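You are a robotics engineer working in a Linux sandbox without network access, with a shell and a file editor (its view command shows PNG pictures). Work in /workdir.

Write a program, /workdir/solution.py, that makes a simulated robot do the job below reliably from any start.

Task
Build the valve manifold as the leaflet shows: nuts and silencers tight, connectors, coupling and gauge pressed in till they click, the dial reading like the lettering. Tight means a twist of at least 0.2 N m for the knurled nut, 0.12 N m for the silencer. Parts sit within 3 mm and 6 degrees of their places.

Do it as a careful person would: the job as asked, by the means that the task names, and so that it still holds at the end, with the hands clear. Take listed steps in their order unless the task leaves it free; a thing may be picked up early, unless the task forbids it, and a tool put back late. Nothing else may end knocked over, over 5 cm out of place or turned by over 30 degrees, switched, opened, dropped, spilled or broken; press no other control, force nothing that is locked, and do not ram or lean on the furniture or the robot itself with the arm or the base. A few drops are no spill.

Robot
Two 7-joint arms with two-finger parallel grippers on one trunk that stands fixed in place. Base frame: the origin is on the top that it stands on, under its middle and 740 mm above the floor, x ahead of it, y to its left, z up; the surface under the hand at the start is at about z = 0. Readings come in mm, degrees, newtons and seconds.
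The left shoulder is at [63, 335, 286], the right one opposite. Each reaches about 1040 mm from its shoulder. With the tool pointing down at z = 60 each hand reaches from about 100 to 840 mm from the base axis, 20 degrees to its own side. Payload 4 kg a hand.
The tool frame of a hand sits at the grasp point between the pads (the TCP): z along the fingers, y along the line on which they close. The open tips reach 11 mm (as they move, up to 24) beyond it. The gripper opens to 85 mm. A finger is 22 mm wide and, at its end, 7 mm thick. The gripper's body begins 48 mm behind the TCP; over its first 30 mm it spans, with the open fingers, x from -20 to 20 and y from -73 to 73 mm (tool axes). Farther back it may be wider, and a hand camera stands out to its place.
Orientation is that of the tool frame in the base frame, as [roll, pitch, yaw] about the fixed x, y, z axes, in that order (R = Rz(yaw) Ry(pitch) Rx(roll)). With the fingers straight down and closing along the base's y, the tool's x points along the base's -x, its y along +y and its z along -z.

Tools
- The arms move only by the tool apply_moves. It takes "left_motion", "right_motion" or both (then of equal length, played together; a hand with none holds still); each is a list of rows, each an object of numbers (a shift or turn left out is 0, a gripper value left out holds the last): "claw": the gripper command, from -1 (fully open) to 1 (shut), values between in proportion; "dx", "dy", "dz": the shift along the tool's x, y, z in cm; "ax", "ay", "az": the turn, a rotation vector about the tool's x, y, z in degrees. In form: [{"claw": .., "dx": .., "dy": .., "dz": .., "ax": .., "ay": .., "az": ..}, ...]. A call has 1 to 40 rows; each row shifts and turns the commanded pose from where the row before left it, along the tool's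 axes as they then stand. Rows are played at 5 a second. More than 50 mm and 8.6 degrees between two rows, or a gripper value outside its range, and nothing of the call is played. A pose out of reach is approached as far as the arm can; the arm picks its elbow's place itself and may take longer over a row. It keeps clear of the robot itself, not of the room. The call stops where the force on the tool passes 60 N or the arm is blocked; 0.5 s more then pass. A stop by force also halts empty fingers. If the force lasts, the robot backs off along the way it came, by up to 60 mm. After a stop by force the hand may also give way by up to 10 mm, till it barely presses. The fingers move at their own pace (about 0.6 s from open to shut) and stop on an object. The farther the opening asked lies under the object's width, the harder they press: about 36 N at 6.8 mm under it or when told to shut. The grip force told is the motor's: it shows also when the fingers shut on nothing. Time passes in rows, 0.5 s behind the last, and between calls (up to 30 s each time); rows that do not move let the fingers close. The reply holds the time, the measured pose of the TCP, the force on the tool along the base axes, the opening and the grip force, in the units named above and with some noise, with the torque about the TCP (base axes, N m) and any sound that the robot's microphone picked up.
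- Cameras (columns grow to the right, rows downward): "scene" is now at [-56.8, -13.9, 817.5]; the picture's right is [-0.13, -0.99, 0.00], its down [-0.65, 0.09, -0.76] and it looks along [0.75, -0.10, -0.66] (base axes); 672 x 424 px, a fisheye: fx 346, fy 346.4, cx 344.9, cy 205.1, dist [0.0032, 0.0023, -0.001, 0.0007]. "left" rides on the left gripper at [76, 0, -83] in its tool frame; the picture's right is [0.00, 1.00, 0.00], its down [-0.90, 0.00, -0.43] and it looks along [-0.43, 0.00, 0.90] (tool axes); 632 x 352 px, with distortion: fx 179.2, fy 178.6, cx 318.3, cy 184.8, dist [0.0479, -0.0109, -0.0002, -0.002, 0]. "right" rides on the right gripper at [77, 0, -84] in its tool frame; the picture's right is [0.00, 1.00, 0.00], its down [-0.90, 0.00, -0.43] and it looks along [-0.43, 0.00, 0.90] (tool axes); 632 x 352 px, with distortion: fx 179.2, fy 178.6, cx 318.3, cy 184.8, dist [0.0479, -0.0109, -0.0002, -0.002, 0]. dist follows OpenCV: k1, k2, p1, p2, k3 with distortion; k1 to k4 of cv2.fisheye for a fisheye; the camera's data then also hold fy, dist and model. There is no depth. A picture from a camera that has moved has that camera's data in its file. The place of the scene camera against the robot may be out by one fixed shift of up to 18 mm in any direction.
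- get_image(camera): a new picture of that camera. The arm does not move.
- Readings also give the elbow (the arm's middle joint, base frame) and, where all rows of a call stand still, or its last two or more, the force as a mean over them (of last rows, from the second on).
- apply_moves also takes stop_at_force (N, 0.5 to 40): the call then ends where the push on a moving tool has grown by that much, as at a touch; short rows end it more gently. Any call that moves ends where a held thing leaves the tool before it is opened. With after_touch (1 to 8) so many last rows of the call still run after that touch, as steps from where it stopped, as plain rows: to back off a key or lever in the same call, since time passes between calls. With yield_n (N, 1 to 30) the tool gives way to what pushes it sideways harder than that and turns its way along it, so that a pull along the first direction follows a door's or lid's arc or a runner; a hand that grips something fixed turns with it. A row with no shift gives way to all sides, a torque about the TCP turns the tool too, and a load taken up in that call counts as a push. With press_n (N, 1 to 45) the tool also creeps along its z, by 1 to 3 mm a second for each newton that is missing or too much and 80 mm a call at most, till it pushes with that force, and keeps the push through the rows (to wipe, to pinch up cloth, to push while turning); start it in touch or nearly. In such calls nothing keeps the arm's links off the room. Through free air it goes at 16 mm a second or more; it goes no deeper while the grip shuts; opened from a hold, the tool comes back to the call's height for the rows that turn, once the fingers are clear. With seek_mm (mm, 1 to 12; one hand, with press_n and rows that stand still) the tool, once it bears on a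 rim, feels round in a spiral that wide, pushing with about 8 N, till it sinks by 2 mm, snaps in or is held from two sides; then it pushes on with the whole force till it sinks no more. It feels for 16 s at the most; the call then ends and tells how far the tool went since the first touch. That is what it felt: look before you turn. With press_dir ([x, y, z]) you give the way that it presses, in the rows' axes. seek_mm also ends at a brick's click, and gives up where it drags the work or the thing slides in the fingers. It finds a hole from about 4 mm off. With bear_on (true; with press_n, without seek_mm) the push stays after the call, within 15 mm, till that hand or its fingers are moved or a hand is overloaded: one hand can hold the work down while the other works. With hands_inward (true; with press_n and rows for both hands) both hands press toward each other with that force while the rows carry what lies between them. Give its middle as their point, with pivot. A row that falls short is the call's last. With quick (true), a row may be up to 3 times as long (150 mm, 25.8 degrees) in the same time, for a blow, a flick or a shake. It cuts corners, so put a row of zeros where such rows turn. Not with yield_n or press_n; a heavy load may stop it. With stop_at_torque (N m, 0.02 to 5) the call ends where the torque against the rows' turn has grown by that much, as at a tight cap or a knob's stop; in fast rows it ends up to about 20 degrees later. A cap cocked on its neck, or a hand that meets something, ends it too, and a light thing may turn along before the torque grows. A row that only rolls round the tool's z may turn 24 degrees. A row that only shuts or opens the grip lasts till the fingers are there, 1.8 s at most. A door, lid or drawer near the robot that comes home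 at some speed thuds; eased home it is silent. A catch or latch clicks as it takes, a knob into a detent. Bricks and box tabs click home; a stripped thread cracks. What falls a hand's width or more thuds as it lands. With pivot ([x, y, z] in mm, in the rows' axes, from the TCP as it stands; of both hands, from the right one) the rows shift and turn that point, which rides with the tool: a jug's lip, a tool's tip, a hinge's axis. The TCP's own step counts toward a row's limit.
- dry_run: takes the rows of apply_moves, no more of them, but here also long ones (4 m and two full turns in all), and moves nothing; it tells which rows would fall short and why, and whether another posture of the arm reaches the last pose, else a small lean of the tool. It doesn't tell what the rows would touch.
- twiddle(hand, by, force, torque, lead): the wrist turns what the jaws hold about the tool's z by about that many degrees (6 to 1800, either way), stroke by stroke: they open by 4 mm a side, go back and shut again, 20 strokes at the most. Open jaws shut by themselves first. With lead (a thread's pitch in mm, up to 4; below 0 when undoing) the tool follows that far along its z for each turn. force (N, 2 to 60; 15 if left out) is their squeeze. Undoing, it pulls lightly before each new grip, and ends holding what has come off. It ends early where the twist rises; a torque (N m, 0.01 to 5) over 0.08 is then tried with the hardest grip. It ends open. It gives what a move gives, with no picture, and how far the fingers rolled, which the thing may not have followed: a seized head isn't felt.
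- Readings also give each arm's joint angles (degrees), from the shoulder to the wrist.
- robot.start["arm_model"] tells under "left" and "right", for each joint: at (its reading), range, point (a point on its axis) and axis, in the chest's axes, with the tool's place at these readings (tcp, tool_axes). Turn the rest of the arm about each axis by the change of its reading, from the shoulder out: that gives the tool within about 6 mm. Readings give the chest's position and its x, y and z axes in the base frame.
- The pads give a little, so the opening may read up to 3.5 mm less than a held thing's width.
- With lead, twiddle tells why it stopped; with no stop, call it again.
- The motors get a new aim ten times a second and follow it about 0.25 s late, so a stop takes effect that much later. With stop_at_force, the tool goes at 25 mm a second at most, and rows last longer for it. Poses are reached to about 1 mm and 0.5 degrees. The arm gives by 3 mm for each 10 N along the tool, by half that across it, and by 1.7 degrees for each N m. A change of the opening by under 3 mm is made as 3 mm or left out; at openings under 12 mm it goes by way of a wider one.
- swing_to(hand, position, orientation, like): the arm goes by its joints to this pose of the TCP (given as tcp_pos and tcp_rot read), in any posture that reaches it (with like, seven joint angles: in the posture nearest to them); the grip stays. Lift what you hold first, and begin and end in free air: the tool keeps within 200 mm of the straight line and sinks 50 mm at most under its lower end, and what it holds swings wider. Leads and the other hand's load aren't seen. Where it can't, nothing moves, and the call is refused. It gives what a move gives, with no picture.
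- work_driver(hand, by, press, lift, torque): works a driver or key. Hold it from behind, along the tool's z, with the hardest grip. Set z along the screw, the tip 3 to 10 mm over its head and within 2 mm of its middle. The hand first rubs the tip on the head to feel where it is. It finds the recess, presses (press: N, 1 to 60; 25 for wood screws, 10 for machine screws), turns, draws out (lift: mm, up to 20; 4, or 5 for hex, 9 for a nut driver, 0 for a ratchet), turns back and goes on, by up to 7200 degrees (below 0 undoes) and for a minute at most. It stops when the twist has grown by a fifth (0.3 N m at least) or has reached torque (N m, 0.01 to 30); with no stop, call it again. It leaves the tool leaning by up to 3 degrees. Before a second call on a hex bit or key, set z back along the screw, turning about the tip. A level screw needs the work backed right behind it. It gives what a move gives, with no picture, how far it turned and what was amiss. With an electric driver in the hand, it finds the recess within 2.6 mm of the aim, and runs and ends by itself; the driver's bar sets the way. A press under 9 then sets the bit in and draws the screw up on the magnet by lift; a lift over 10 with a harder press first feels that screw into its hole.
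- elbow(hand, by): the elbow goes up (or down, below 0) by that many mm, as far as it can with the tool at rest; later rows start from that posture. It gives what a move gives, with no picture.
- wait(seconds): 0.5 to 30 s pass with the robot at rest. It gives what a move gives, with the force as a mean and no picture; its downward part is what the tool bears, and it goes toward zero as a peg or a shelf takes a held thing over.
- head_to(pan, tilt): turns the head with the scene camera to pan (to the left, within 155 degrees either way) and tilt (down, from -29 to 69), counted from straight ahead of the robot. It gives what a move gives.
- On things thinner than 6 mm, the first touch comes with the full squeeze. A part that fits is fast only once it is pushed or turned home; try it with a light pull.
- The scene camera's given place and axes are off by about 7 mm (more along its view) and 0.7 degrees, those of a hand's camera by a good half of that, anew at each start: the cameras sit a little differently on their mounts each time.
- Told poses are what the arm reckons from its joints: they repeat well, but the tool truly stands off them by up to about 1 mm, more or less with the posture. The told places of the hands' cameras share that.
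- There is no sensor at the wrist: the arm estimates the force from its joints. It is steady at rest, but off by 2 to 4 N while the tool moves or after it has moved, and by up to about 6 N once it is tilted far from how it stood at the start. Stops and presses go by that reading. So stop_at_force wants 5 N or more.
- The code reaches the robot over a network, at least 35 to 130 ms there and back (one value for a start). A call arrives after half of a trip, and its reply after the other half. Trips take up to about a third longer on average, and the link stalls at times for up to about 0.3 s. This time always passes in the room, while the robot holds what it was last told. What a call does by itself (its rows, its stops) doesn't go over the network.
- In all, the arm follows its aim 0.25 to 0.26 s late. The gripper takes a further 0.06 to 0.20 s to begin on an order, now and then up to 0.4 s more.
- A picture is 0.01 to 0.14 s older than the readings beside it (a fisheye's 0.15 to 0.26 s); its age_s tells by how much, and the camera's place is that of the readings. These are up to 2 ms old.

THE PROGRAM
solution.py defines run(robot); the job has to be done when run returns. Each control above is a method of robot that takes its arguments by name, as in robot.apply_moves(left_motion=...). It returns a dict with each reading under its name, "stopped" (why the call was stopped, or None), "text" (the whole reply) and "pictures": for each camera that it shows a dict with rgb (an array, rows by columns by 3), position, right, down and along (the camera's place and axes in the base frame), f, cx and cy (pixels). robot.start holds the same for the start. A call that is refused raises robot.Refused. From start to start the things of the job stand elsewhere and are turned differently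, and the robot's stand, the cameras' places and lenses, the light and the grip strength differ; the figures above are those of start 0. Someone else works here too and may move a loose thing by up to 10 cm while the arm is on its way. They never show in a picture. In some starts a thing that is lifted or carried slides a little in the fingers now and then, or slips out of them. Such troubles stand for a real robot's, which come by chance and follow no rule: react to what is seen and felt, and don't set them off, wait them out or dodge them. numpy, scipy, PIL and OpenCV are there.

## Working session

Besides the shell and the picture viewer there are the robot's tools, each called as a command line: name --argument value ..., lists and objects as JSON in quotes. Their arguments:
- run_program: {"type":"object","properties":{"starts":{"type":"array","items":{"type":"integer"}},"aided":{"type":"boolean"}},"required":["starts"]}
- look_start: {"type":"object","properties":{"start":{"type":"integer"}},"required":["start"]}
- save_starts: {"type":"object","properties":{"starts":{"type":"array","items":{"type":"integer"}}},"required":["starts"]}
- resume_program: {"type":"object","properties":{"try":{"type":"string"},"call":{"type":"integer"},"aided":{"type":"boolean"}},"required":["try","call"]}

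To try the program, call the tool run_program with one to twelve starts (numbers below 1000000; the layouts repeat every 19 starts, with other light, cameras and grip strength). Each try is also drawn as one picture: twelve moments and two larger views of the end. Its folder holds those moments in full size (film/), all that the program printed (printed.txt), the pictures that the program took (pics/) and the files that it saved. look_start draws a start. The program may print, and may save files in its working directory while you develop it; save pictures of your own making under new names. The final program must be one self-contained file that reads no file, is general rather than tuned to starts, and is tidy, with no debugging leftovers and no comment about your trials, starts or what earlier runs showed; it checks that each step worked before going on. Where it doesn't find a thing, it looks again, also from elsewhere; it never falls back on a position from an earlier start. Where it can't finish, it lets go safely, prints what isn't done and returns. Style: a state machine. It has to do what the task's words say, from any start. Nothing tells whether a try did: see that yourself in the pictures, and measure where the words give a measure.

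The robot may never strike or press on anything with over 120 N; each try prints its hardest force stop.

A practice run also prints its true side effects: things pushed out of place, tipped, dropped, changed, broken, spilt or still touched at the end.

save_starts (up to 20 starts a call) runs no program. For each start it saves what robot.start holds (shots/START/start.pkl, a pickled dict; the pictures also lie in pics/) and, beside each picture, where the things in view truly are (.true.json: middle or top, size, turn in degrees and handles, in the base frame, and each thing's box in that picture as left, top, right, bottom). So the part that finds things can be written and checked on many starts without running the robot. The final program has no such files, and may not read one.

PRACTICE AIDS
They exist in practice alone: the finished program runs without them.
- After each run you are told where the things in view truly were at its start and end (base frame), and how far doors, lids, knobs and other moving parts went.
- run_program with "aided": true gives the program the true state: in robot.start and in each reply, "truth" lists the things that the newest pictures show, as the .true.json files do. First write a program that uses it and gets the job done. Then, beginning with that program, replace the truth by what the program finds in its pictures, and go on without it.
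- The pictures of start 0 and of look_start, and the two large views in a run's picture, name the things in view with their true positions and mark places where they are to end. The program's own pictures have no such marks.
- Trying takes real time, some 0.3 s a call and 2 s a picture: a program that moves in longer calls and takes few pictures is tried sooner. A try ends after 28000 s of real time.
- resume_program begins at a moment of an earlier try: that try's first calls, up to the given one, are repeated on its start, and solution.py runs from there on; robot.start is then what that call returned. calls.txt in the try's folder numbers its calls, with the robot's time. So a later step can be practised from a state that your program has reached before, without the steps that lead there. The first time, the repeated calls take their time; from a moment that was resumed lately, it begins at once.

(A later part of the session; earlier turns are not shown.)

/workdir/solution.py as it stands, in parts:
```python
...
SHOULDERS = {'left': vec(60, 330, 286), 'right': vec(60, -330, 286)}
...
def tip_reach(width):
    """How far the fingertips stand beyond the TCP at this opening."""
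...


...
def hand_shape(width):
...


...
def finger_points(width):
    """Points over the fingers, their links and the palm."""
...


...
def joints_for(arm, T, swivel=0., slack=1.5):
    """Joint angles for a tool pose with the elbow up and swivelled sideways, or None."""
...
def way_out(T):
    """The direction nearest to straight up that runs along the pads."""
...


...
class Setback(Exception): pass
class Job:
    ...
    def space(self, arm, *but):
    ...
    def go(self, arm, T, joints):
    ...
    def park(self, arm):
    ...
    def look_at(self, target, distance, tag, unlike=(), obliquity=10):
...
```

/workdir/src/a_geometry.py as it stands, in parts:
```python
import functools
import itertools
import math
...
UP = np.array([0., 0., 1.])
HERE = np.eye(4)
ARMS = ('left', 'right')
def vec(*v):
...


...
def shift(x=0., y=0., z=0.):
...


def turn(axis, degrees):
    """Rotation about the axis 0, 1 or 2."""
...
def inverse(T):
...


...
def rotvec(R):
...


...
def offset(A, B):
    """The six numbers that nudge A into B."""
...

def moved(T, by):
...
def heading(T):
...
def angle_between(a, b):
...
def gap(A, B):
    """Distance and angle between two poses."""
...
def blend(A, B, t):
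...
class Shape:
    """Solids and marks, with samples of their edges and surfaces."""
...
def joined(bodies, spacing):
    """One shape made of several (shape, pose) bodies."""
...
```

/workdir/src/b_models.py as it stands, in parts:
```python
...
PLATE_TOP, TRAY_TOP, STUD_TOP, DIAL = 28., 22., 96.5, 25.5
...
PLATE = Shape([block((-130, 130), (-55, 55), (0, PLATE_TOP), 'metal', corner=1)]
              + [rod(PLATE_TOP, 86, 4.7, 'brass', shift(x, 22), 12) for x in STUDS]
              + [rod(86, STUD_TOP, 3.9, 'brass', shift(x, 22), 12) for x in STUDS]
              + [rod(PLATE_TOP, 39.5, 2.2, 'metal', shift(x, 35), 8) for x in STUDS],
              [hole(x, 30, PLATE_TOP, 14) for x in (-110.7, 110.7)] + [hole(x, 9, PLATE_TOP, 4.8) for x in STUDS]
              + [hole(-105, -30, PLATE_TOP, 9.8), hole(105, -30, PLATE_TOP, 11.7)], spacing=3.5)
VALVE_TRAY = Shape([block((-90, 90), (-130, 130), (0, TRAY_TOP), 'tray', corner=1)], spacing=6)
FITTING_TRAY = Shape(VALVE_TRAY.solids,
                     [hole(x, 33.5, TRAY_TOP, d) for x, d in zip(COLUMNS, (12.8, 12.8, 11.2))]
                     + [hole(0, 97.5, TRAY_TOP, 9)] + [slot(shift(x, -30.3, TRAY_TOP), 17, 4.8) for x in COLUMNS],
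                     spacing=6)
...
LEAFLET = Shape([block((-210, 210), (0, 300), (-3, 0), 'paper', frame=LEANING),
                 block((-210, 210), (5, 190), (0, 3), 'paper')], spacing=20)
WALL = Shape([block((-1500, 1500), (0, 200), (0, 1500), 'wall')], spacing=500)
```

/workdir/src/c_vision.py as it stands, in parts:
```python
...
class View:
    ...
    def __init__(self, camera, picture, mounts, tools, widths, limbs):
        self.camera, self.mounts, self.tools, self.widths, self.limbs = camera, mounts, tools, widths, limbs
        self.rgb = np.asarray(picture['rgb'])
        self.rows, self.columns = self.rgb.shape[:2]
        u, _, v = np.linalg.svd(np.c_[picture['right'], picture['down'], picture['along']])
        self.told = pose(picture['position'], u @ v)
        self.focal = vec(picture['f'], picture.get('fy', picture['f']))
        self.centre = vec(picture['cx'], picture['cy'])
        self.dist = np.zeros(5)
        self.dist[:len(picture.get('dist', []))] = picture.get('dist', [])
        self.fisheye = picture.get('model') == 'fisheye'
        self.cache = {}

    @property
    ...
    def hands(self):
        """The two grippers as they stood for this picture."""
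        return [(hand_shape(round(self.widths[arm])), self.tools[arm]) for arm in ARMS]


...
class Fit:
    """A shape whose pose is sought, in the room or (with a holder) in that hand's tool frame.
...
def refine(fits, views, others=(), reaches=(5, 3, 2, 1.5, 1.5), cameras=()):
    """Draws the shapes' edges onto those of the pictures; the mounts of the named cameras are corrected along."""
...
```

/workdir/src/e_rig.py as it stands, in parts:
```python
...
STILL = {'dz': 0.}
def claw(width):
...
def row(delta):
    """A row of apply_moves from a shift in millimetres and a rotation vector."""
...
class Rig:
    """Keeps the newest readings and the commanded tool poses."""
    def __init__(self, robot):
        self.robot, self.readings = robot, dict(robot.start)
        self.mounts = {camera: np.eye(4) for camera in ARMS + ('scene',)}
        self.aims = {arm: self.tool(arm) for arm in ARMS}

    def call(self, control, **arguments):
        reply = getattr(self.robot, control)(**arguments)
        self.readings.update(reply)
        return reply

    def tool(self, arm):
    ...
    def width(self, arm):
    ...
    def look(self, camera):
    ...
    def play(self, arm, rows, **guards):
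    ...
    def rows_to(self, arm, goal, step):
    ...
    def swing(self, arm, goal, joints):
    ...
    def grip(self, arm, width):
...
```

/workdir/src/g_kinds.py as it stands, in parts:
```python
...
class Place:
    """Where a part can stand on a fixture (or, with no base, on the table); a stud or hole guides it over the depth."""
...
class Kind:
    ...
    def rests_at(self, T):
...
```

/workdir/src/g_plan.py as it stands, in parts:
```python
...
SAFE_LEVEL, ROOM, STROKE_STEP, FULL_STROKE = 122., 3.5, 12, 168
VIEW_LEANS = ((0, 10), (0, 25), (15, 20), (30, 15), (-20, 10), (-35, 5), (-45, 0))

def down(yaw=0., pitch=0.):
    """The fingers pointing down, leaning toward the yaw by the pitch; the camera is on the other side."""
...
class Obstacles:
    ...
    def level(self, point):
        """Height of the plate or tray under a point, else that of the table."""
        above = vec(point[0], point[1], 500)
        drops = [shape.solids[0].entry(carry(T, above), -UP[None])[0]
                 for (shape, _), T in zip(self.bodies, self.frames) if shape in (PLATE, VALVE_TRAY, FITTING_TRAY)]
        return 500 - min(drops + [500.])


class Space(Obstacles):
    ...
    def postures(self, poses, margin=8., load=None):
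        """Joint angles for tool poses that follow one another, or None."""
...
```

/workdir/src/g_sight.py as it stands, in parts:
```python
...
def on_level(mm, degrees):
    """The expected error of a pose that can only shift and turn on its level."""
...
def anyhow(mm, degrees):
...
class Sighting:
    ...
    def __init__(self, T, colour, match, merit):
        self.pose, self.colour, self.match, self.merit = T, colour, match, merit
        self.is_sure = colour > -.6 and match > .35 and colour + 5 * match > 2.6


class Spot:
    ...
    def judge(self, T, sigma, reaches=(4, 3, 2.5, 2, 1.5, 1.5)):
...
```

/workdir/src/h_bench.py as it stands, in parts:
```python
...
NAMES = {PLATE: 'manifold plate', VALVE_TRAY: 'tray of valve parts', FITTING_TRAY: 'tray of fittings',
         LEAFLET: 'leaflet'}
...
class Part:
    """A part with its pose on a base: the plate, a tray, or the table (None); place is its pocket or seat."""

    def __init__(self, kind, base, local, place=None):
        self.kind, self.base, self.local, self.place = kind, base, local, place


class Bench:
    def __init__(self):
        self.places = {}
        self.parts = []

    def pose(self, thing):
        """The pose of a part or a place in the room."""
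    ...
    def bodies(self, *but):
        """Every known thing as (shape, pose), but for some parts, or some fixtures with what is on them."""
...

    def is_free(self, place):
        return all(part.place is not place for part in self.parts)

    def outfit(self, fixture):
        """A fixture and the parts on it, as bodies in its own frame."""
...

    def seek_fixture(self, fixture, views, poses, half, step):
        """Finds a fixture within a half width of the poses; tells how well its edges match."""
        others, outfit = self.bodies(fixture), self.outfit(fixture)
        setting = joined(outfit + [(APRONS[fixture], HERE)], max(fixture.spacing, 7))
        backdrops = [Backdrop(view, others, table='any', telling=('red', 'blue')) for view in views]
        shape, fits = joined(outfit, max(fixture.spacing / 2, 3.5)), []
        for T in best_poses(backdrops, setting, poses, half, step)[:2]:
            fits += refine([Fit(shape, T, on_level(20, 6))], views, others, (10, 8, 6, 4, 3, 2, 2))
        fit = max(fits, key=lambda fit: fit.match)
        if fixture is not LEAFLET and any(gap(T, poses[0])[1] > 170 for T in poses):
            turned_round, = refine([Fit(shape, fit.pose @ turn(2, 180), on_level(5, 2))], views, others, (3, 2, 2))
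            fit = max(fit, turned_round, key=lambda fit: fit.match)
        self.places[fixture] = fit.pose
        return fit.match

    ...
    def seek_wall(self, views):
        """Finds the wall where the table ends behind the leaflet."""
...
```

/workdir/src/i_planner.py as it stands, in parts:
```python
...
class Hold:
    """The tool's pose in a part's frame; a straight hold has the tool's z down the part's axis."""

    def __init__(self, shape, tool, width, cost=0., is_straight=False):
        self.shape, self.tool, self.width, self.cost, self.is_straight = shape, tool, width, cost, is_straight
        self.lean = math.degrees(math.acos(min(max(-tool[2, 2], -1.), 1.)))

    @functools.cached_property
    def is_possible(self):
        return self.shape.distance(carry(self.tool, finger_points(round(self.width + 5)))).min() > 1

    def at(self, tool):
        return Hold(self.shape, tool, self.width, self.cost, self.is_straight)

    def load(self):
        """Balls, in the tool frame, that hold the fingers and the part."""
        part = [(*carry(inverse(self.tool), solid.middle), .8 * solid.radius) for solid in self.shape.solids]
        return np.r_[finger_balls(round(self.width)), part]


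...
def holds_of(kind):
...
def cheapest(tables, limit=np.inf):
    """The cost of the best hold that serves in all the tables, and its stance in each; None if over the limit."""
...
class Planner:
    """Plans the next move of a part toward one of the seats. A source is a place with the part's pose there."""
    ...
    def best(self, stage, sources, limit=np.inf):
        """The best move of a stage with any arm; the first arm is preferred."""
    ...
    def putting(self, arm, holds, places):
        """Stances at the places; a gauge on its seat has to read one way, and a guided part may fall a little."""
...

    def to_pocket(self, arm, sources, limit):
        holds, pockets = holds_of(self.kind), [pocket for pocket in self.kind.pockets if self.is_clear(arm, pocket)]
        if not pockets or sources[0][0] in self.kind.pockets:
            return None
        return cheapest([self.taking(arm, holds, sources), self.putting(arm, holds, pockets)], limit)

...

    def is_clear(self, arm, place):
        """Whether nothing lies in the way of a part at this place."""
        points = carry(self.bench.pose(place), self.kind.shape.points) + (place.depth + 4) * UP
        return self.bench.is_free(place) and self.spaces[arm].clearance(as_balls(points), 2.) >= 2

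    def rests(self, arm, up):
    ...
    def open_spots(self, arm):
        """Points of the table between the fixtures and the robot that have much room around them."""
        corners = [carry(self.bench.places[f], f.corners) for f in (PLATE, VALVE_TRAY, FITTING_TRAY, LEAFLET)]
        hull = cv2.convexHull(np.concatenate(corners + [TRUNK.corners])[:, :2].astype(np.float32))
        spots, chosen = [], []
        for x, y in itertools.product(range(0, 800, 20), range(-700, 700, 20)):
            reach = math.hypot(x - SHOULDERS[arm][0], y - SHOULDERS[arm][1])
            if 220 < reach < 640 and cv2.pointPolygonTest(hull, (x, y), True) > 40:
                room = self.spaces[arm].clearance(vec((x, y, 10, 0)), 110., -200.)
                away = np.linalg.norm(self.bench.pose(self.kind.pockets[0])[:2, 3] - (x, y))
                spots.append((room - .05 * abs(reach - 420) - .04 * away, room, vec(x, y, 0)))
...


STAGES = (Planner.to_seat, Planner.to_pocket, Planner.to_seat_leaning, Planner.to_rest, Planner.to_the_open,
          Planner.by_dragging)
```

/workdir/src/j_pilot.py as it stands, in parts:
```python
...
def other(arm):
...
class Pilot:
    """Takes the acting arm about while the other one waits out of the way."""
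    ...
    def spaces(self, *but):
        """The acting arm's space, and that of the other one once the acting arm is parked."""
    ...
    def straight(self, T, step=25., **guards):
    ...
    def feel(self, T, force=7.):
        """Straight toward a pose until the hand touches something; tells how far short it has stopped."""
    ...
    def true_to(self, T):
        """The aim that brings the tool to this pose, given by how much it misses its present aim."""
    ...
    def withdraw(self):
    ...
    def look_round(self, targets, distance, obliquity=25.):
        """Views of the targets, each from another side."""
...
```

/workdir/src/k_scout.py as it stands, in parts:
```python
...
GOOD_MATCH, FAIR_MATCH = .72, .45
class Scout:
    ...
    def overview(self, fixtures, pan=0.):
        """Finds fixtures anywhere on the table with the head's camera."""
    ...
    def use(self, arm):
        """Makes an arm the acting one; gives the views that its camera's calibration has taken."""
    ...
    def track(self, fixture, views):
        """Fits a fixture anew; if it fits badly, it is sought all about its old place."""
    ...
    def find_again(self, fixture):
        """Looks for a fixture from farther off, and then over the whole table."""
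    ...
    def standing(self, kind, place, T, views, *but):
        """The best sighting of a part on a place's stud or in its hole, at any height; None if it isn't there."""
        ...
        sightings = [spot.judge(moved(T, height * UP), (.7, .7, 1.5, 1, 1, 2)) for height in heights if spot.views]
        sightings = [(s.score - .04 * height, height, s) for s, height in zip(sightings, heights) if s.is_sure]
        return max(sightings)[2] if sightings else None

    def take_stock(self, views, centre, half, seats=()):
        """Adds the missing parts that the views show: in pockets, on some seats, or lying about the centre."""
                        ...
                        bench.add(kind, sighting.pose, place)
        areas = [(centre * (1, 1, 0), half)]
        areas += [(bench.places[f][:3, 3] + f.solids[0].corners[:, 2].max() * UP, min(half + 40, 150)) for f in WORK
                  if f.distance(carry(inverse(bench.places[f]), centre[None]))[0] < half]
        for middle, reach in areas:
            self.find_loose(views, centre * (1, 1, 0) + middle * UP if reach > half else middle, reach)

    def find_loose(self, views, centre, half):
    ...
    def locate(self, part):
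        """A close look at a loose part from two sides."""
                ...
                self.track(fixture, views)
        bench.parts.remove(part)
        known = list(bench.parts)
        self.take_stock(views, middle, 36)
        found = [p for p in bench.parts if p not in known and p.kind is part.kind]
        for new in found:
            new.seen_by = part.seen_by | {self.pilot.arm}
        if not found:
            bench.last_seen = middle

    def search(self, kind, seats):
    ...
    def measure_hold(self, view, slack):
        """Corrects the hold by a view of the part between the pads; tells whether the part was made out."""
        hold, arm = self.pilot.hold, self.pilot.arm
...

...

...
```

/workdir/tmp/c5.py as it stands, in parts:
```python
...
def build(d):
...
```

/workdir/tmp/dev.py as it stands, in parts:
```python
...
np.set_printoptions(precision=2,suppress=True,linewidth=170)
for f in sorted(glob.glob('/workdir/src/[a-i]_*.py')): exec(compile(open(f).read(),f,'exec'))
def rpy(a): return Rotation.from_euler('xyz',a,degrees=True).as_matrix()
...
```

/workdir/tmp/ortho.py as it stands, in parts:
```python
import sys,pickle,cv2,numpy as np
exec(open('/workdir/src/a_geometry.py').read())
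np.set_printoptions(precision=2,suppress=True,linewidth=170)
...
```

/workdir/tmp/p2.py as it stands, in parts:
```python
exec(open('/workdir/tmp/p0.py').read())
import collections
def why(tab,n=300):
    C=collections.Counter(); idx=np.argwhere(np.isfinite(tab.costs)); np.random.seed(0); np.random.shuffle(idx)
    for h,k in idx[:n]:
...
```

```bash
cd /workdir; python - <<'E'
def sub(p,*pairs):
    p='/workdir/src/'+p; s=open(p).read()
    for a,b in pairs:
        assert s.count(a)==1,(p,a,s.count(a))
        s=s.replace(a,b)
    open(p,'w').write(s)
sub('a_geometry.py',("import functools\n","import collections\nimport functools\n"))
sub('b_models.py',("WALL = Shape(","WORK = (PLATE, VALVE_TRAY, FITTING_TRAY)\nWALL = Shape("))
sub('c_vision.py',("        self.cache = {}\n","        self.cache, self.load = {}, []\n"),
 ('''"""The two grippers as they stood for this picture."""
        return [(hand_shape(round(self.widths[arm])), self.tools[arm]) for arm in ARMS]''','''"""The two grippers as they stood for this picture, and what they held."""
        return [(hand_shape(round(self.widths[arm])), self.tools[arm]) for arm in ARMS] + self.load'''))
sub('e_rig.py',("        self.readings.update(reply)\n","        self.readings.update(reply)\n        self.sounds += str(reply.get('heard') or '')\n"),
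 ("        self.robot, self.readings = robot, dict(robot.start)","        self.robot, self.readings, self.sounds = robot, dict(robot.start), ''"))
sub('g_plan.py',("if shape in (PLATE, VALVE_TRAY, FITTING_TRAY)]","if shape in WORK]"),(", (-35, 5), (-45, 0))",", (-35, 5), (-30, 20))"))
sub('g_sight.py',("        self.is_sure = colour > -.6 and match > .35 and colour + 5 * match > 2.6","        self.score = colour + 5 * match\n        self.is_sure = colour > -.6 and match > .35 and self.score > 2.6"))
sub('h_bench.py',('''    """A part with its pose on a base: the plate, a tray, or the table (None); place is its pocket or seat."""

    def __init__(self, kind, base, local, place=None):
        self.kind, self.base, self.local, self.place = kind, base, local, place
''','''    """A part in a pocket or on a seat, with its pose on that fixture; or a loose one, with its pose in the room."""

    def __init__(self, kind, place, local):
        self.kind, self.place, self.local, self.base = kind, place, local, place and place.base
        self.is_home, self.turned, self.seen_by = False, 0., set()
'''),
("""        self.places = {}
        self.parts = []
""","""        self.places, self.parts, self.last_seen = {}, [], None
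"""),
("""    def is_free(self, place):""",'''    def add(self, kind, T, place=None):
        self.parts.append(Part(kind, place, None))
        self.correct(self.parts[-1], T)
        return self.parts[-1]

    def correct(self, part, T):
        part.local = T if part.base is None else inverse(self.places[part.base]) @ T

    def lose(self, part):
        self.last_seen = carry(self.pose(part), part.kind.shape.middle)
        self.parts.remove(part)

    def missing(self):
        """A kind for each part whose place isn't known."""
        return [kind for kind in KINDS for _ in kind.seats[sum(part.kind is kind for part in self.parts):]]

    def open_seats(self, kind):
        return [seat for seat in kind.seats if not any(part.place is seat and part.is_home for part in self.parts)]

    def is_free(self, place):'''),
("    def seek_fixture(",'''    def refit(self, fixture, views):
        """Corrects a fixture's place by some millimetres; tells how well its edges match."""
        fit = Fit(joined(self.outfit(fixture), 3.5), self.places[fixture], on_level(3, 1.5))
        self.places[fixture] = refine([fit], views, self.bodies(fixture), (5, 4, 3, 2, 1.5, 1.5))[0].pose
        return fit.match

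    def seek_fixture('''))
sub('i_planner.py',('''        return Hold(self.shape, tool, self.width, self.cost, self.is_straight)''','''        """The same grip with the tool elsewhere on the part."""
        off_axis = math.hypot(*carry(tool, (0, 0, tip_reach(self.width) - 4))[:2])
        is_straight = self.is_straight and off_axis < 2.5 and abs(tool[2, 2]) > .99
        return Hold(self.shape, tool, self.width, self.cost, is_straight)'''),
("    def to_pocket(",'''    def in_place(self, arm, sources, limit):
        """A new grip on a part that stands on its seat, for fastening it."""
        place, T = sources[0]
        holds = [hold for hold in holds_of(self.kind) if hold.is_straight or self.kind.clicks and hold.lean < 31]
        if self.kind is GAUGES:
            holds = [hold.at(roll @ hold.tool) for hold in holds for roll in ROLLS]
        plan = cheapest([self.putting(arm, holds, [place])], limit)
        return plan and (*plan, plan[1])

    def to_pocket('''),
("    def is_clear(",'''    def place_for(self, arm, hold):
        """A stance for a part that is held already: at a seat if that can be, else at a pocket or on the table."""
        unturned = Hold(hold.shape, hold.tool, hold.width)
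        choices = [(hold, self.seats), (unturned, self.seats * (hold.lean < 35 or not self.kind.clicks)),
                   (hold, [pocket for pocket in self.kind.pockets if self.is_clear(arm, pocket)]),
                   (hold, [rest for up in self.kind.rests for rest in self.rests(arm, up)])]
        for held, places in choices[not hold.is_straight:]:
            plan = places and cheapest([self.putting(arm, [held], places)])
            if plan:
                return plan[1]
        return None

    def is_clear('''),
("for f in (PLATE, VALVE_TRAY, FITTING_TRAY, LEAFLET)]","for f in (*WORK, LEAFLET)]"),
("    @functools.cached_property\n    def is_possible(self):\n        return self.shape.distance(carry(self.tool, finger_points(round(self.width + 5)))).min() > 1",
 "    @functools.cached_property\n    def is_possible(self):\n        return self.shape.distance(carry(self.tool, finger_points(round(self.width + 8)))).min() > 1"))
sub('k_scout.py',('''        areas = [(centre * (1, 1, 0), half)]
        areas += [(bench.places[f][:3, 3] + f.solids[0].corners[:, 2].max() * UP, min(half + 40, 150)) for f in WORK
                  if f.distance(carry(inverse(bench.places[f]), centre[None]))[0] < half]
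        for middle, reach in areas:
            self.find_loose(views, centre * (1, 1, 0) + middle * UP if reach > half else middle, reach)
''','''        for level in (0., (TRAY_TOP + PLATE_TOP) / 2):
            self.find_loose(views, vec(*centre[:2], level), half)
'''),
('''        bench.parts.remove(part)
        known = list(bench.parts)
        self.take_stock(views, middle, 36)
        found = [p for p in bench.parts if p not in known and p.kind is part.kind]
        for new in found:
            new.seen_by = part.seen_by | {self.pilot.arm}
        if not found:
            bench.last_seen = middle
''','''        bench.lose(part)
        known = len(bench.parts)
        self.take_stock(views, middle, 36, [part.place])
        for found in bench.parts[known:]:
            if found.kind is part.kind:
                found.seen_by, bench.last_seen = part.seen_by | {self.pilot.arm}, None
'''),
("        return max(sightings)[2] if sightings else None","        return max(sightings, key=lambda pair: pair[0])[1] if sightings else None"),
("[(s.score - .04 * height, height, s) for","[(s.score - .04 * height, s) for"),
('''"""Corrects the hold by a view of the part between the pads; tells whether the part was made out."""''','''"""The held part's pose in the tool frame as a view shows it, slid or not; None if it can't be made out."""'''))
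E
cat > src/l_job.py <<'E'


# ---------------------------------------------------------------------------
# The job: a state machine in which every state returns the next one
# ---------------------------------------------------------------------------

CLEAR_POSES = {'left': moved(down(20), (130, 540, 360)), 'right': moved(down(180), (270, -260, 360))}
EFFORT_PER_SEAT = 20


def roll_rows(degrees, lead=0.):
    count = math.ceil(abs(degrees) / STROKE_STEP)
    return [row(vec(0, 0, lead * degrees / 360, 0, 0, degrees) / count) for _ in range(count)]


class Job:
    def __init__(self, robot):
        self.rig, self.bench = Rig(robot), Bench()
        self.pilot = Pilot(self.rig, self.bench)
        self.scout = Scout(self.pilot)
        self.effort, self.attempts, self.views = collections.Counter(), 0, []
        self.kind = self.part = self.move = self.landing = None
        self.is_surveyed = self.is_fast = self.is_checked = False

    def run(self):
        state = self.survey
        while state:
            try:
                state = state()
            except (Setback, self.rig.robot.Refused) as trouble:
                print(f'Setback in {state.__name__}: {trouble}')
                self.effort[self.kind] += 1
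                state = None if state == self.finish else self.recover
        for kind in KINDS:
            if self.bench.open_seats(kind):
                print(f'Not done: {len(self.bench.open_seats(kind))} x {kind.name}')

    @property
    def arm(self):
        return self.pilot.arm

    def excess(self):
        """How far the effort spent on the present step has passed what it may take."""
        return self.effort[self.kind] - (EFFORT_PER_SEAT * len(self.kind.seats) if self.kind else 3)

    # Getting to know the bench

    def survey(self):
        """Takes the arms out of the picture and finds the fixtures with the head's camera."""
        rig, bench = self.rig, self.bench
        for arm, T in CLEAR_POSES.items():
            rig.move(arm, moved(rig.aims[arm], (370 - rig.aims[arm][2, 3]) * UP))
            rig.swing(arm, T, joints_for(arm, T))
        bench.places = {}
        bench.parts = [Part(kind, place, place.local) for kind in (SEALS, BODIES, COILS, NUTS) for place in kind.pockets]
        bench.seek_wall(self.scout.overview((LEAFLET, VALVE_TRAY, PLATE, FITTING_TRAY), 7. * self.effort[None]))
        return self.inspect

    def inspect(self):
        """Takes a closer look at the fixtures and finds the fittings."""
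        bench, pilot = self.bench, self.pilot
        work = np.array([bench.places[fixture][:3, 3] for fixture in (PLATE, FITTING_TRAY)])
        views = self.scout.use(min(ARMS, key=lambda arm: np.linalg.norm(work - SHOULDERS[arm], axis=1).max()))
        self.scout.find_again(FITTING_TRAY)
        for corner in ((-70, -110, 0), (-70, 110, 0), (70, 110, 0), (70, -110, 0)):
            views += filter(None, [pilot.look_at(carry(bench.places[FITTING_TRAY], corner), 300)])
        bench.refit(FITTING_TRAY, views[-4:])
        for fixture in (LEAFLET, VALVE_TRAY):
            before = bench.places[fixture]
            if bench.seek_fixture(fixture, views, [before @ turn(2, a) for a in range(-6, 7, 3)], 60, 6) < FAIR_MATCH:
                bench.places[fixture] = before
            elif fixture is LEAFLET:
                bench.places[WALL] = bench.places[LEAFLET] @ inverse(before) @ bench.places[WALL]
        self.scout.take_stock(views, bench.places[FITTING_TRAY][:3, 3], 260)
        pilot.margin, self.is_surveyed = 18., True
        return self.choose

    def search(self):
        return self.choose if self.scout.search(self.kind, self.bench.open_seats(self.kind)) else self.finish

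    def look_again(self):
        """No move has been found: what is known of the parts and the plate may be out of date."""
        self.effort[self.kind] += 5
        self.pilot.refused.clear()
        self.scout.find_again(PLATE)
        for part in [part for part in self.bench.parts if part.kind is self.kind and not part.is_home]:
            self.scout.locate(part)
        return self.choose

    # Deciding

    def choose(self):
        """Picks the leaflet's next step, a part for it and a move for that part."""
        bench = self.bench
        kind = next((kind for kind in KINDS if bench.open_seats(kind)), None)
        if kind is None:
            return self.finish if self.is_checked else self.check_all
        self.kind, self.move, self.attempts, self.is_fast = kind, None, 0, False
        self.effort[kind] += 1
        if self.excess() > 0:
            return self.finish
        parts = [part for part in bench.parts if part.kind is kind and not part.is_home]
        if kind in bench.missing() and (bench.last_seen is not None or not parts):
            return self.search
        seats, stages = bench.open_seats(kind), STAGES
        for part in [part for part in parts if part.place in seats][:1]:
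            parts, seats = [part], [part.place]
            stages = [Planner.in_place] if kind.thread or kind.clicks else STAGES
        planners = {part: Planner(bench, self.pilot.spaces(part), kind, seats) for part in parts}
        for stage in itertools.takewhile(lambda _: not self.move, stages):
            for part, planner in planners.items():
                source = part.place or Place(None, part.local), bench.pose(part)
                move = planner.best(stage, [source], self.move.cost if self.move else np.inf)
                if move:
                    self.part, self.move = part, move
        if not self.move:
            return self.search if kind in bench.missing() else self.look_again
        take = self.move.take
        bench.correct(self.part, moved(take.pose, (bench.pose(self.part) - take.pose)[2, 3] * UP)
                      if take is self.move.put else take.pose)
        self.head_for(self.move.put)
        return self.approach

    def head_for(self, put):
        self.move.put, self.landing = put, inverse(self.bench.pose(put.place)) @ put.pose

    def goal(self):
        """The tool's pose with the held part where it is to be let go."""
        return self.bench.pose(self.move.put.place) @ self.landing @ self.pilot.hold.tool

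    def height(self):
        return (self.pilot.tool - self.goal())[2, 3]

    # Taking a part

    def approach(self):
        """Brings the open hand over the part, and makes sure of where that lies."""
        pilot, part, take = self.pilot, self.part, self.move.take
        self.scout.use(self.move.arm)
        if part.place is None and self.arm not in part.seen_by:
            self.scout.locate(part)
            return self.choose
        self.rig.grip(self.arm, take.opening)
        pilot.go(take.empty.top, take.empty.joints)
        self.views = []
        if self.sight_part():
            pilot.way_out = [take.empty.top]
            pilot.straight(self.bench.pose(part) @ inverse(take.pose) @ take.empty.bend)
            if self.sight_part():
                return self.grasp if take.opening else self.drag
            pilot.withdraw()
        if self.part is None:
            self.scout.locate(part)
        return self.choose

    def sight_part(self):
        """Fits the part and its fixture anew; tells whether the planned grasp still suits."""
        bench, part, kind, take = self.bench, self.part, self.kind, self.move.take
        self.views.append(self.pilot.look())
        if part.base and not self.scout.track(part.base, self.views):
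            self.pilot.withdraw()
            self.scout.find_again(part.base)
            return False
        T = bench.pose(part)
        spot = self.scout.spot(kind, T, self.views, part)
        if spot.views:
            sighting = spot.judge(T, on_level(2.5, 4) if part.place or kind.rests_at(T) else anyhow(1.2, 2))
            if not sighting.is_sure:
                self.part = None
                return False
            T = sighting.pose
            if kind is GAUGES and self.move.put.place in kind.seats and take is not self.move.put:
                T = T @ turn(2, needle_turn(spot.views, [T] * len(spot.views)) or 0.)
            bench.correct(part, T)
        return np.linalg.norm((T - take.pose)[:2, 3]) < 3 and gap(T, take.pose)[1] < 6

    def grasp(self):
        pilot, part, take = self.pilot, self.part, self.move.take
        aim, direction = self.bench.pose(part) @ take.hold.tool, take.empty.direction
        goal = pilot.true_to(aim)
        pilot.straight(moved(goal, 40 * direction))
        pilot.way_out.insert(0, moved(goal, 45 * direction))
        short = pilot.feel(goal)
        if self.rig.readings['stopped'] and short < 3.5:
            pilot.straight(moved(pilot.tool, 2 * direction), settle=True)
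        if short > 3.5 or abs(self.rig.grip(self.arm, 0) - take.hold.width) > 3:
            self.rig.grip(self.arm, take.opening)
            self.distrust(take.hold)
            pilot.withdraw()
            self.scout.locate(part)
            raise Setback(f'the fingers have missed the {self.kind.name}')
        x, _, z = offset(aim, pilot.tool)[:3]
        pilot.hold = take.hold.at(take.hold.tool @ shift(x, 0, z))
        self.bench.parts.remove(part)
        if take is self.move.put:
            return self.tighten if self.kind.thread else self.press
        return self.lift

    def distrust(self, failed):
        for hold in holds_of(self.kind):
            hold.cost += 12 * (hold.width == failed.width and abs(hold.lean - failed.lean) < 8)

    def lift(self):
        pilot, take = self.pilot, self.move.take
        pilot.way_out = [moved(pilot.tool, (take.loaded.bend - take.tool)[:3, 3]), take.loaded.top]
        pilot.straight(pilot.way_out[0], 5., stop_at_force=20)
        pilot.withdraw()
        return self.carry

    def drag(self):
        pilot, part, take, put = self.pilot, self.part, self.move.take, self.move.put
        pilot.way_out.insert(0, pilot.tool)
        pilot.feel(moved(self.bench.pose(part) @ take.hold.tool, -4 * take.empty.direction), 5.)
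        self.rig.aims[self.arm] = pilot.tool
        pilot.press(self.rig.rows_to(self.arm, moved(pilot.tool, (put.tool - take.tool)[:3, 3]), 3.), 7.)
        pilot.way_out = [put.empty.bend, put.empty.top]
        self.bench.correct(part, blend(take.pose, put.pose, .7))
        part.seen_by = set()
        pilot.withdraw()
        return self.choose

    # Putting it down

    def carry(self):
        put = self.move.put
        self.pilot.go(put.loaded.top, put.loaded.joints)
        self.views = []
        return self.insert if self.sight_goal() else self.rethink

    def sight_goal(self):
        """Fits the held part and the fixture anew; tells whether the planned stance still suits."""
        pilot, put = self.pilot, self.move.put
        self.views.append(pilot.look())
        held = self.scout.measure_hold(self.views[-1], 1.5 if self.part.place else 3.)
        if self.has_slipped():
            raise Setback(f'the {self.kind.name} has slipped out')
        if held is None:
            return False
        if self.kind is GAUGES and put.place in GAUGES.seats:
            held = held @ turn(2, needle_turn(self.views, [view.tools[self.arm] @ held for view in self.views]) or 0.)
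        pilot.hold = pilot.hold.at(inverse(held))
        if put.place.base and not self.scout.track(put.place.base, self.views):
            pilot.withdraw()
            self.scout.find_again(put.place.base)
            return False
        distance, angle = gap(self.goal(), put.tool)
        return distance < 3.5 and angle < 5

    def has_slipped(self):
        return self.rig.width(self.arm) < self.pilot.hold.width / 2

    def rethink(self):
        """Finds a stance for the part as it is held now; after some attempts, no longer at a seat."""
        self.attempts += 1
        self.effort[self.kind] += .5
        seats = [seat for seat in self.kind.seats if self.bench.is_free(seat)]
        seats *= self.move.put.place in self.kind.seats and self.attempts < 5
        planner = Planner(self.bench, {self.arm: self.pilot.space(self.arm)}, self.kind, seats)
        put = planner.place_for(self.arm, self.pilot.hold, self.attempts < 7)
        if put is None or self.attempts > 9:
            return self.let_go
        self.head_for(put)
        return self.carry

    def insert(self):
        """Lines the part up over its place and lowers it until it touches."""
        pilot, put, kind = self.pilot, self.move.put, self.kind
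        direction, on_seat = put.loaded.direction, put.place in kind.seats
        over = (put.place.depth + 7 if put.place.depth else 30) * direction
        pilot.way_out = [put.loaded.top]
        pilot.straight(moved(self.goal(), over), 10.)
        if not self.sight_goal():
            pilot.withdraw()
            return self.rethink
        goal, self.rig.sounds = pilot.true_to(self.goal()), ''
        pilot.straight(moved(goal, over - 2 * direction))
        pilot.way_out.insert(0, moved(goal, over))
        pilot.feel(moved(goal, -2 * direction))
        if self.has_slipped():
            raise Setback(f'the {kind.name} has slipped out')
        if on_seat and kind.clicks:
            return self.press
        highest = 2.5 + (kind.thread.height if on_seat and kind.thread else 0.)
        if self.height() > highest and put.place.depth:
            pilot.press([STILL] * 3, 10., seek_mm=4)
        if self.height() > highest + 3 * (not put.place.depth):
            return self.back_off
        return self.tighten if on_seat and kind.thread and put.hold.is_straight and pilot.hold.is_straight else self.release

    def back_off(self):
        """The part hasn't gone in; if it won't come out either, it stays."""
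        self.attempts += 1
        if not self.rig.move(self.arm, moved(self.pilot.tool, (self.move.put.place.depth + 7) * UP), 3., stop_at_force=12):
            self.pilot.feel(self.goal())
            self.is_fast = self.kind.clicks
            return self.release
        self.pilot.way_out = [self.move.put.loaded.top]
        self.pilot.withdraw()
        return self.rethink

    def press(self):
        """Feels for the hole and presses the part in until it clicks."""
        for force, options in ((28., {'seek_mm': 4}), (38., {})):
            self.pilot.press([STILL] * 3, force, **options)
            self.is_fast = any(word in self.rig.sounds for word in ('snap', 'click'))
            if self.is_fast or self.height() > 4:
                break
        return self.release if self.is_fast else self.back_off

    def tighten(self):
        """Runs the part down in long strokes, then turns it until the twist has risen to the torque."""
        rig, arm, thread, part = self.rig, self.arm, self.kind.thread, self.part
        (low, high), width, start = self.move.put.arc, self.pilot.hold.width, rig.aims[self.arm]
        room, full = max(self.height() - .5, 0.), 360 * thread.height / thread.lead
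        roll, turned = 0., 0.
        while not self.is_fast and turned < full + 720:
            if part.turned < full - 400:
                by = min(high - roll, full - 380 - part.turned)
                reply = rig.play(arm, [{'claw': claw(width - 3)}] + roll_rows(by, thread.lead) + [STILL])
                if reply['stopped'] or abs(rig.width(arm) - width) > 3.5:
                    break
                rig.play(arm, [{'claw': claw(width + 8)}] + roll_rows(low - roll - by))
                rig.aims[arm] = rig.aims[arm] @ shift(z=thread.lead * by / 360) @ turn(2, low - roll)
            else:
                by = min(high - roll, 90.)
                stopped = rig.call('twiddle', hand=arm, by=by, force=15, lead=thread.lead, torque=thread.torque)['stopped']
                rig.aims[arm], self.is_fast = self.pilot.tool, 'rose to the torque' in (stopped or '')
                if stopped:
                    break
                rig.move(arm, start @ shift(z=min(thread.lead * (turned + by) / 360, room)) @ turn(2, low))
            roll, turned, part.turned = low, turned + by, part.turned + by
        return self.release

    def release(self):
        pilot, put, turned = self.pilot, self.move.put, self.part.turned
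        if put.place.base:
            T = self.bench.pose(put.place) @ pose(R=self.landing[:3, :3])
        else:
            T = pilot.tool @ inverse(pilot.hold.tool)
        self.rig.grip(self.arm, put.opening)
        self.part, pilot.hold = self.bench.add(self.kind, T, put.place if put.place.base else None), None
        self.part.turned = turned
        pilot.way_out = [put.empty.top]
        pilot.straight(moved(pilot.tool, 45 * put.empty.direction), 10.)
        self.views = [pilot.look()]
        pilot.withdraw()
        pilot.refused.clear()
        return self.verify if put.place.base else self.choose

    def verify(self):
        """Sees whether the part stands in its place; if in doubt, from two more sides."""
        bench, part, kind = self.bench, self.part, self.kind
        is_loose = (kind.thread or kind.clicks) and not self.is_fast
        for attempt in range(2):
            if attempt:
                self.views = self.pilot.look_round([carry(bench.pose(part), kind.shape.middle)] * 2, 200)
            self.scout.track(part.base, self.views)
            sighting = self.scout.standing(kind, part.place, bench.pose(part), self.views, part)
            is_down = sighting and (sighting.pose - bench.pose(part))[2, 3] < 2.5
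            if is_down or sighting and is_loose:
                break
        if not sighting:
            bench.lose(part)
        elif is_down and not is_loose and part.place in kind.seats:
            part.is_home = True
        else:
            bench.correct(part, sighting.pose)
        return self.choose

    # Troubles, and the end

    def recover(self):
        """Gets the hand into free air again."""
        pilot = self.pilot
        self.rig.aims[self.arm] = pilot.tool
        if pilot.hold and self.has_slipped():
            pilot.hold, self.bench.last_seen = None, pilot.tool[:3, 3]
            self.distrust(self.move.take.hold)
        if self.excess() > 6:
            return self.finish
        pilot.withdraw()
        if not self.is_surveyed:
            return self.survey if self.excess() <= 0 else self.finish
        return self.rethink if pilot.hold else self.choose

    def let_go(self):
        """Lowers a part for which there is no stance onto the table, as it is held."""
        pilot = self.pilot
        planner = Planner(self.bench, {self.arm: pilot.space(self.arm)}, self.kind, [])
        for spot, roll in itertools.product(planner.open_spots(self.arm), ROLLS):
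            over = pose(spot + pilot.tool[2, 3] * UP, (roll @ pilot.tool)[:3, :3])
            joints = pilot.space(self.arm).postures([over, moved(over, (45 - over[2, 3]) * UP)], 0.)
            if joints:
                pilot.go(over, joints[0])
                break
        pilot.way_out = [pilot.tool]
        pilot.feel(moved(pilot.tool, -pilot.tool[2, 3] * UP))
        self.rig.grip(self.arm, pilot.hold.width + 14)
        pilot.hold, self.bench.last_seen = None, pilot.tool[:3, 3]
        pilot.withdraw()
        return self.choose

    def check_all(self):
        """A last look at the whole manifold; a part that is no longer in its place is looked at closely."""
        self.is_checked = True
        bench = self.bench
        views = self.pilot.look_round([carry(bench.places[PLATE], (x, 0, 60)) for x in (-60, 60, 0)], 230)
        if views and self.scout.track(PLATE, views):
            for part in [part for part in bench.parts if part.kind.thread or part.kind.clicks]:
                if not self.scout.standing(part.kind, part.place, bench.pose(part), views, part):
                    self.kind, self.part, self.views, self.is_fast = part.kind, part, views, True
                    part.is_home = False
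                    self.verify()
        return self.choose

    def finish(self):
        if self.pilot.hold:
            self.let_go()
        self.pilot.withdraw()
        for arm in (self.arm, other(self.arm)):
            self.pilot.park(arm)


def run(robot):
    Job(robot).run()
E
python - <<'E'
p='/workdir/src/i_planner.py'; s=open(p).read()
s=s.replace("def place_for(self, arm, hold):","def place_for(self, arm, hold, in_pocket):").replace("(hold, [pocket for pocket in self.kind.pockets if self.is_clear(arm, pocket)]),\n","(hold, [pocket for pocket in self.kind.pockets if in_pocket and self.is_clear(arm, pocket)]),\n")
open(p,'w').write(s)
E
cat > src/xdev.py <<'E'


import pickle, time, traceback, inspect as _inspect
np.set_printoptions(precision=1, suppress=True, linewidth=200)
SHOTS, EXTRA, _log, JOB = [], {}, [], []
_print = print
def log(*a):
    if not _log: _log.append(open('log.txt', 'w'))
    _log[0].write(' '.join(map(str, a)) + '\n'); _log[0].flush()
def print(*a):
    log('!!', *a); _print(f"t{JOB[0].rig.readings['time']:.0f}", *a)
def desc(T): return f"p{np.round(T[:3,3],1)} yaw{heading(T):.1f} tilt{angle_between(T[:3,2],UP):.1f}"
def _pack(b):
    names = {**NAMES, WALL: 'wall'}
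    def pl(p):
        return None if p.place is None else ('seat', p.kind.seats.index(p.place)) if p.place in p.kind.seats else ('pocket', p.kind.pockets.index(p.place))
    return dict(places={names[f]: T for f, T in b.places.items()}, parts=[(KINDS.index(p.kind), pl(p), p.local, p.is_home) for p in b.parts])
_look = Rig.look
def _kept_look(rig, camera):
    v = _look(rig, camera); j = JOB[0]
    d = {k: x for k, x in rig.readings.items() if k not in ('pictures', 'arm_model', 'text')}
    pic = dict(rig.readings['pictures'][camera]); pic['png'] = cv2.imencode('.png', pic.pop('rgb'))[1]
    h = j.pilot.hold
    d.update(cam=camera, tag=STATE[0], pic=pic, bench=_pack(j.bench), kind=j.kind and KINDS.index(j.kind), hold=h and (h.tool, h.width), mounts=dict(rig.mounts))
    SHOTS.append(d); v.number = len(SHOTS) - 1
    log(f'    look #{v.number} {camera}')
    return v
Rig.look = _kept_look
CALLS, STATE = [0], ['']
_call = Rig.call
def _logged_call(rig, control, **kw):
    CALLS[0] += 1
    try: r = _call(rig, control, **kw)
    except rig.robot.Refused as e:
        log('    REFUSED', control, str(e)[:200]); raise
    arm = kw.get('hand') or ('left' if 'left_motion' in kw else 'right')
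    if r.get('stopped') or r.get('heard') or 'press_n' in kw or control == 'twiddle':
        ex = {k: x for k, x in r.items() if k not in rig.robot.start and k not in ('heard', 'stopped', 'text', 'pictures')}
        log(f"    c{CALLS[0]} {control} {({k: x for k, x in kw.items() if not k.endswith('motion') and k not in ('hand', 'press_dir', 'like', 'position', 'orientation')})} z{r[arm + '_tcp_pos'][2]} F{r[arm + '_wrist_force']} w{r[arm + '_gripper_width']} stop:{str(r.get('stopped'))[:70]} heard:{r.get('heard')} {str(ex)[:200] if ex else ''}")
    return r
Rig.call = _logged_call
def dst(s):
    t = s.tool
    return f"lean{angle_between(t[:3,2],-UP):.0f}{'^' if t[2,0]>0 else 'v'} sl{math.degrees(math.asin(abs(t[2,1]))):.0f} op{s.opening-s.hold.width:.0f} arc{s.arc} at{s.pose[:3,3].round()}"
def _state(name):
    f = getattr(Job, name)
    @functools.wraps(f)
    def g(self):
        STATE[0] = name; t = time.process_time()
        log(f"[{self.rig.readings['time']:.0f}s c{CALLS[0]}] {name} {self.kind.name if self.kind else ''} {self.arm}")
        if self.rig.readings['time'] > LIMIT and name == 'choose': return self.finish
        r = f(self)
        if name == 'choose' and r == self.approach:
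            m = self.move; p = m.put.place
            log(f"  PLAN {m.arm} c{m.cost:.0f} w{m.take.hold.width:.0f} {'seat' if p in self.kind.seats else 'pocket' if p in self.kind.pockets else 'table'} | {dst(m.take)} | {dst(m.put)} cpu{time.process_time() - t:.0f}")
        if name == 'inspect':
            for f_, T in self.bench.places.items(): log('  ', NAMES.get(f_, 'wall'), desc(T))
            for p in self.bench.parts[12:]: log('  ', p.kind.name, 'pocket' if p.place else 'loose', desc(self.bench.pose(p)))
            log('   missing', [k.name for k in self.bench.missing()])
        if name == 'verify': log('  ->', 'lost' if self.part not in self.bench.parts else 'HOME' if self.part.is_home else 'standing')
        return r
    setattr(Job, name, g)
for _n in 'survey inspect search look_again choose approach grasp lift drag carry rethink insert back_off press tighten release verify recover let_go check_all finish'.split(): _state(_n)
def _after(cls, name, fn):
    f = getattr(cls, name)
    @functools.wraps(f)
    def g(self, *a, **k):
        before = fn(self, a, None, None); r = f(self, *a, **k); fn(self, a, r, [before]); return r
    setattr(cls, name, g)
def _fix(name):
    def fn(b, a, r, before):
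        if before is None: return b.places.get(a[0])
        d = offset(before[0], b.places[a[0]]) if before[0] is not None else np.zeros(6)
        log(f'    {name} {NAMES[a[0]][-8:]} m{r:.2f} d{d[[0, 1, 5]]}')
    return fn
_after(Bench, 'refit', _fix('refit')); _after(Bench, 'seek_fixture', _fix('seek'))
_after(Bench, 'calibrate', lambda b, a, r, before: before and log(f'    calibrate m{r:.2f}', offset(HERE, a[0][0].mounts[a[0][0].camera])))
_after(Bench, 'add', lambda b, a, r, before: before and log('    add', a[0].name, desc(a[1]), 'placed' if r.place else 'loose'))
_after(Scout, 'measure_hold', lambda s, a, r, before: before and log('    hold', None if r is None else np.r_[(r - inverse(s.pilot.hold.tool))[:3, 3], rotvec(r[:3, :3] @ s.pilot.hold.tool[:3, :3])], getattr(s, 'note', '')))
_after(Scout, 'standing', lambda s, a, r, before: before and STATE[0] in ('verify', 'check_all') and log('    standing', a[0].name, r and f'c{r.colour:.1f} m{r.match:.2f} {offset(a[2], r.pose)}'))
_after(Spot, 'judge', lambda s, a, r, before: before and _inspect.stack()[2].function == 'sight_part' and log(f'    part c{r.colour:.1f} m{r.match:.2f} {offset(a[0], r.pose)}'))
_after(Spot, 'identify', lambda s, a, r, before: before and r.merit > 0 and log(f'    identify {s.kind.name} c{r.colour:.1f} m{r.match:.2f} M{r.merit:.2f} {desc(r.pose)}'))
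_after(Pilot, 'feel', lambda s, a, r, before: before and log(f'    feel short{r:.1f} miss{(s.tool - a[0])[:2, 3]}', f'h{JOB[0].height():.1f}' if s.hold else ''))
_after(Pilot, 'press', lambda s, a, r, before: before and s.hold and log(f'    pressed h{JOB[0].height():.1f} off{(s.tool - JOB[0].goal())[:2, 3]}'))
_after(Rig, 'grip', lambda s, a, r, before: before and a[1] == 0 and log(f'    grip {r}'))
_needle = needle_turn
def needle_turn(views, poses):
    r = _needle(views, poses); log('    needle', r); return r
def run(robot):
    JOB.append(Job(robot))
    try: JOB[0].run()
    except Exception:
        log(traceback.format_exc()); _print(traceback.format_exc()[-900:])
    finally:
        pickle.dump(SHOTS, open('shots.pkl', 'wb')); log('END', JOB[0].rig.readings['time'])
E
cat > build.sh <<'E'
#!/bin/sh
# usage: build.sh [time limit]  -> development build ; build.sh final -> the plain program
cd /workdir
cat src/[a-l]_*.py > solution.py
[ "$1" = final ] || { echo "LIMIT = ${1:-9000}" >> solution.py; cat src/xdev.py >> solution.py; }
python -m pyflakes solution.py 2>/dev/null; python -c "import ast;ast.parse(open('solution.py').read())"; wc -l solution.py
E
chmod +x build.sh; mkdir -p old; mv src/e[0-9]*.py src/cam.py src/explib.py src/x16.py src/xlib.py old/; sed -i 's/\[a-i\]_/[a-l]_/' tmp/dev.py; ./build.sh 700; python -c "import solution"; grep -n "heard" runs/013_start16/log.txt | head -5 | cut -c1-400
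```

```text
2607 solution.pygrep: runs/013_start16/log.txt: No such file or directory
```

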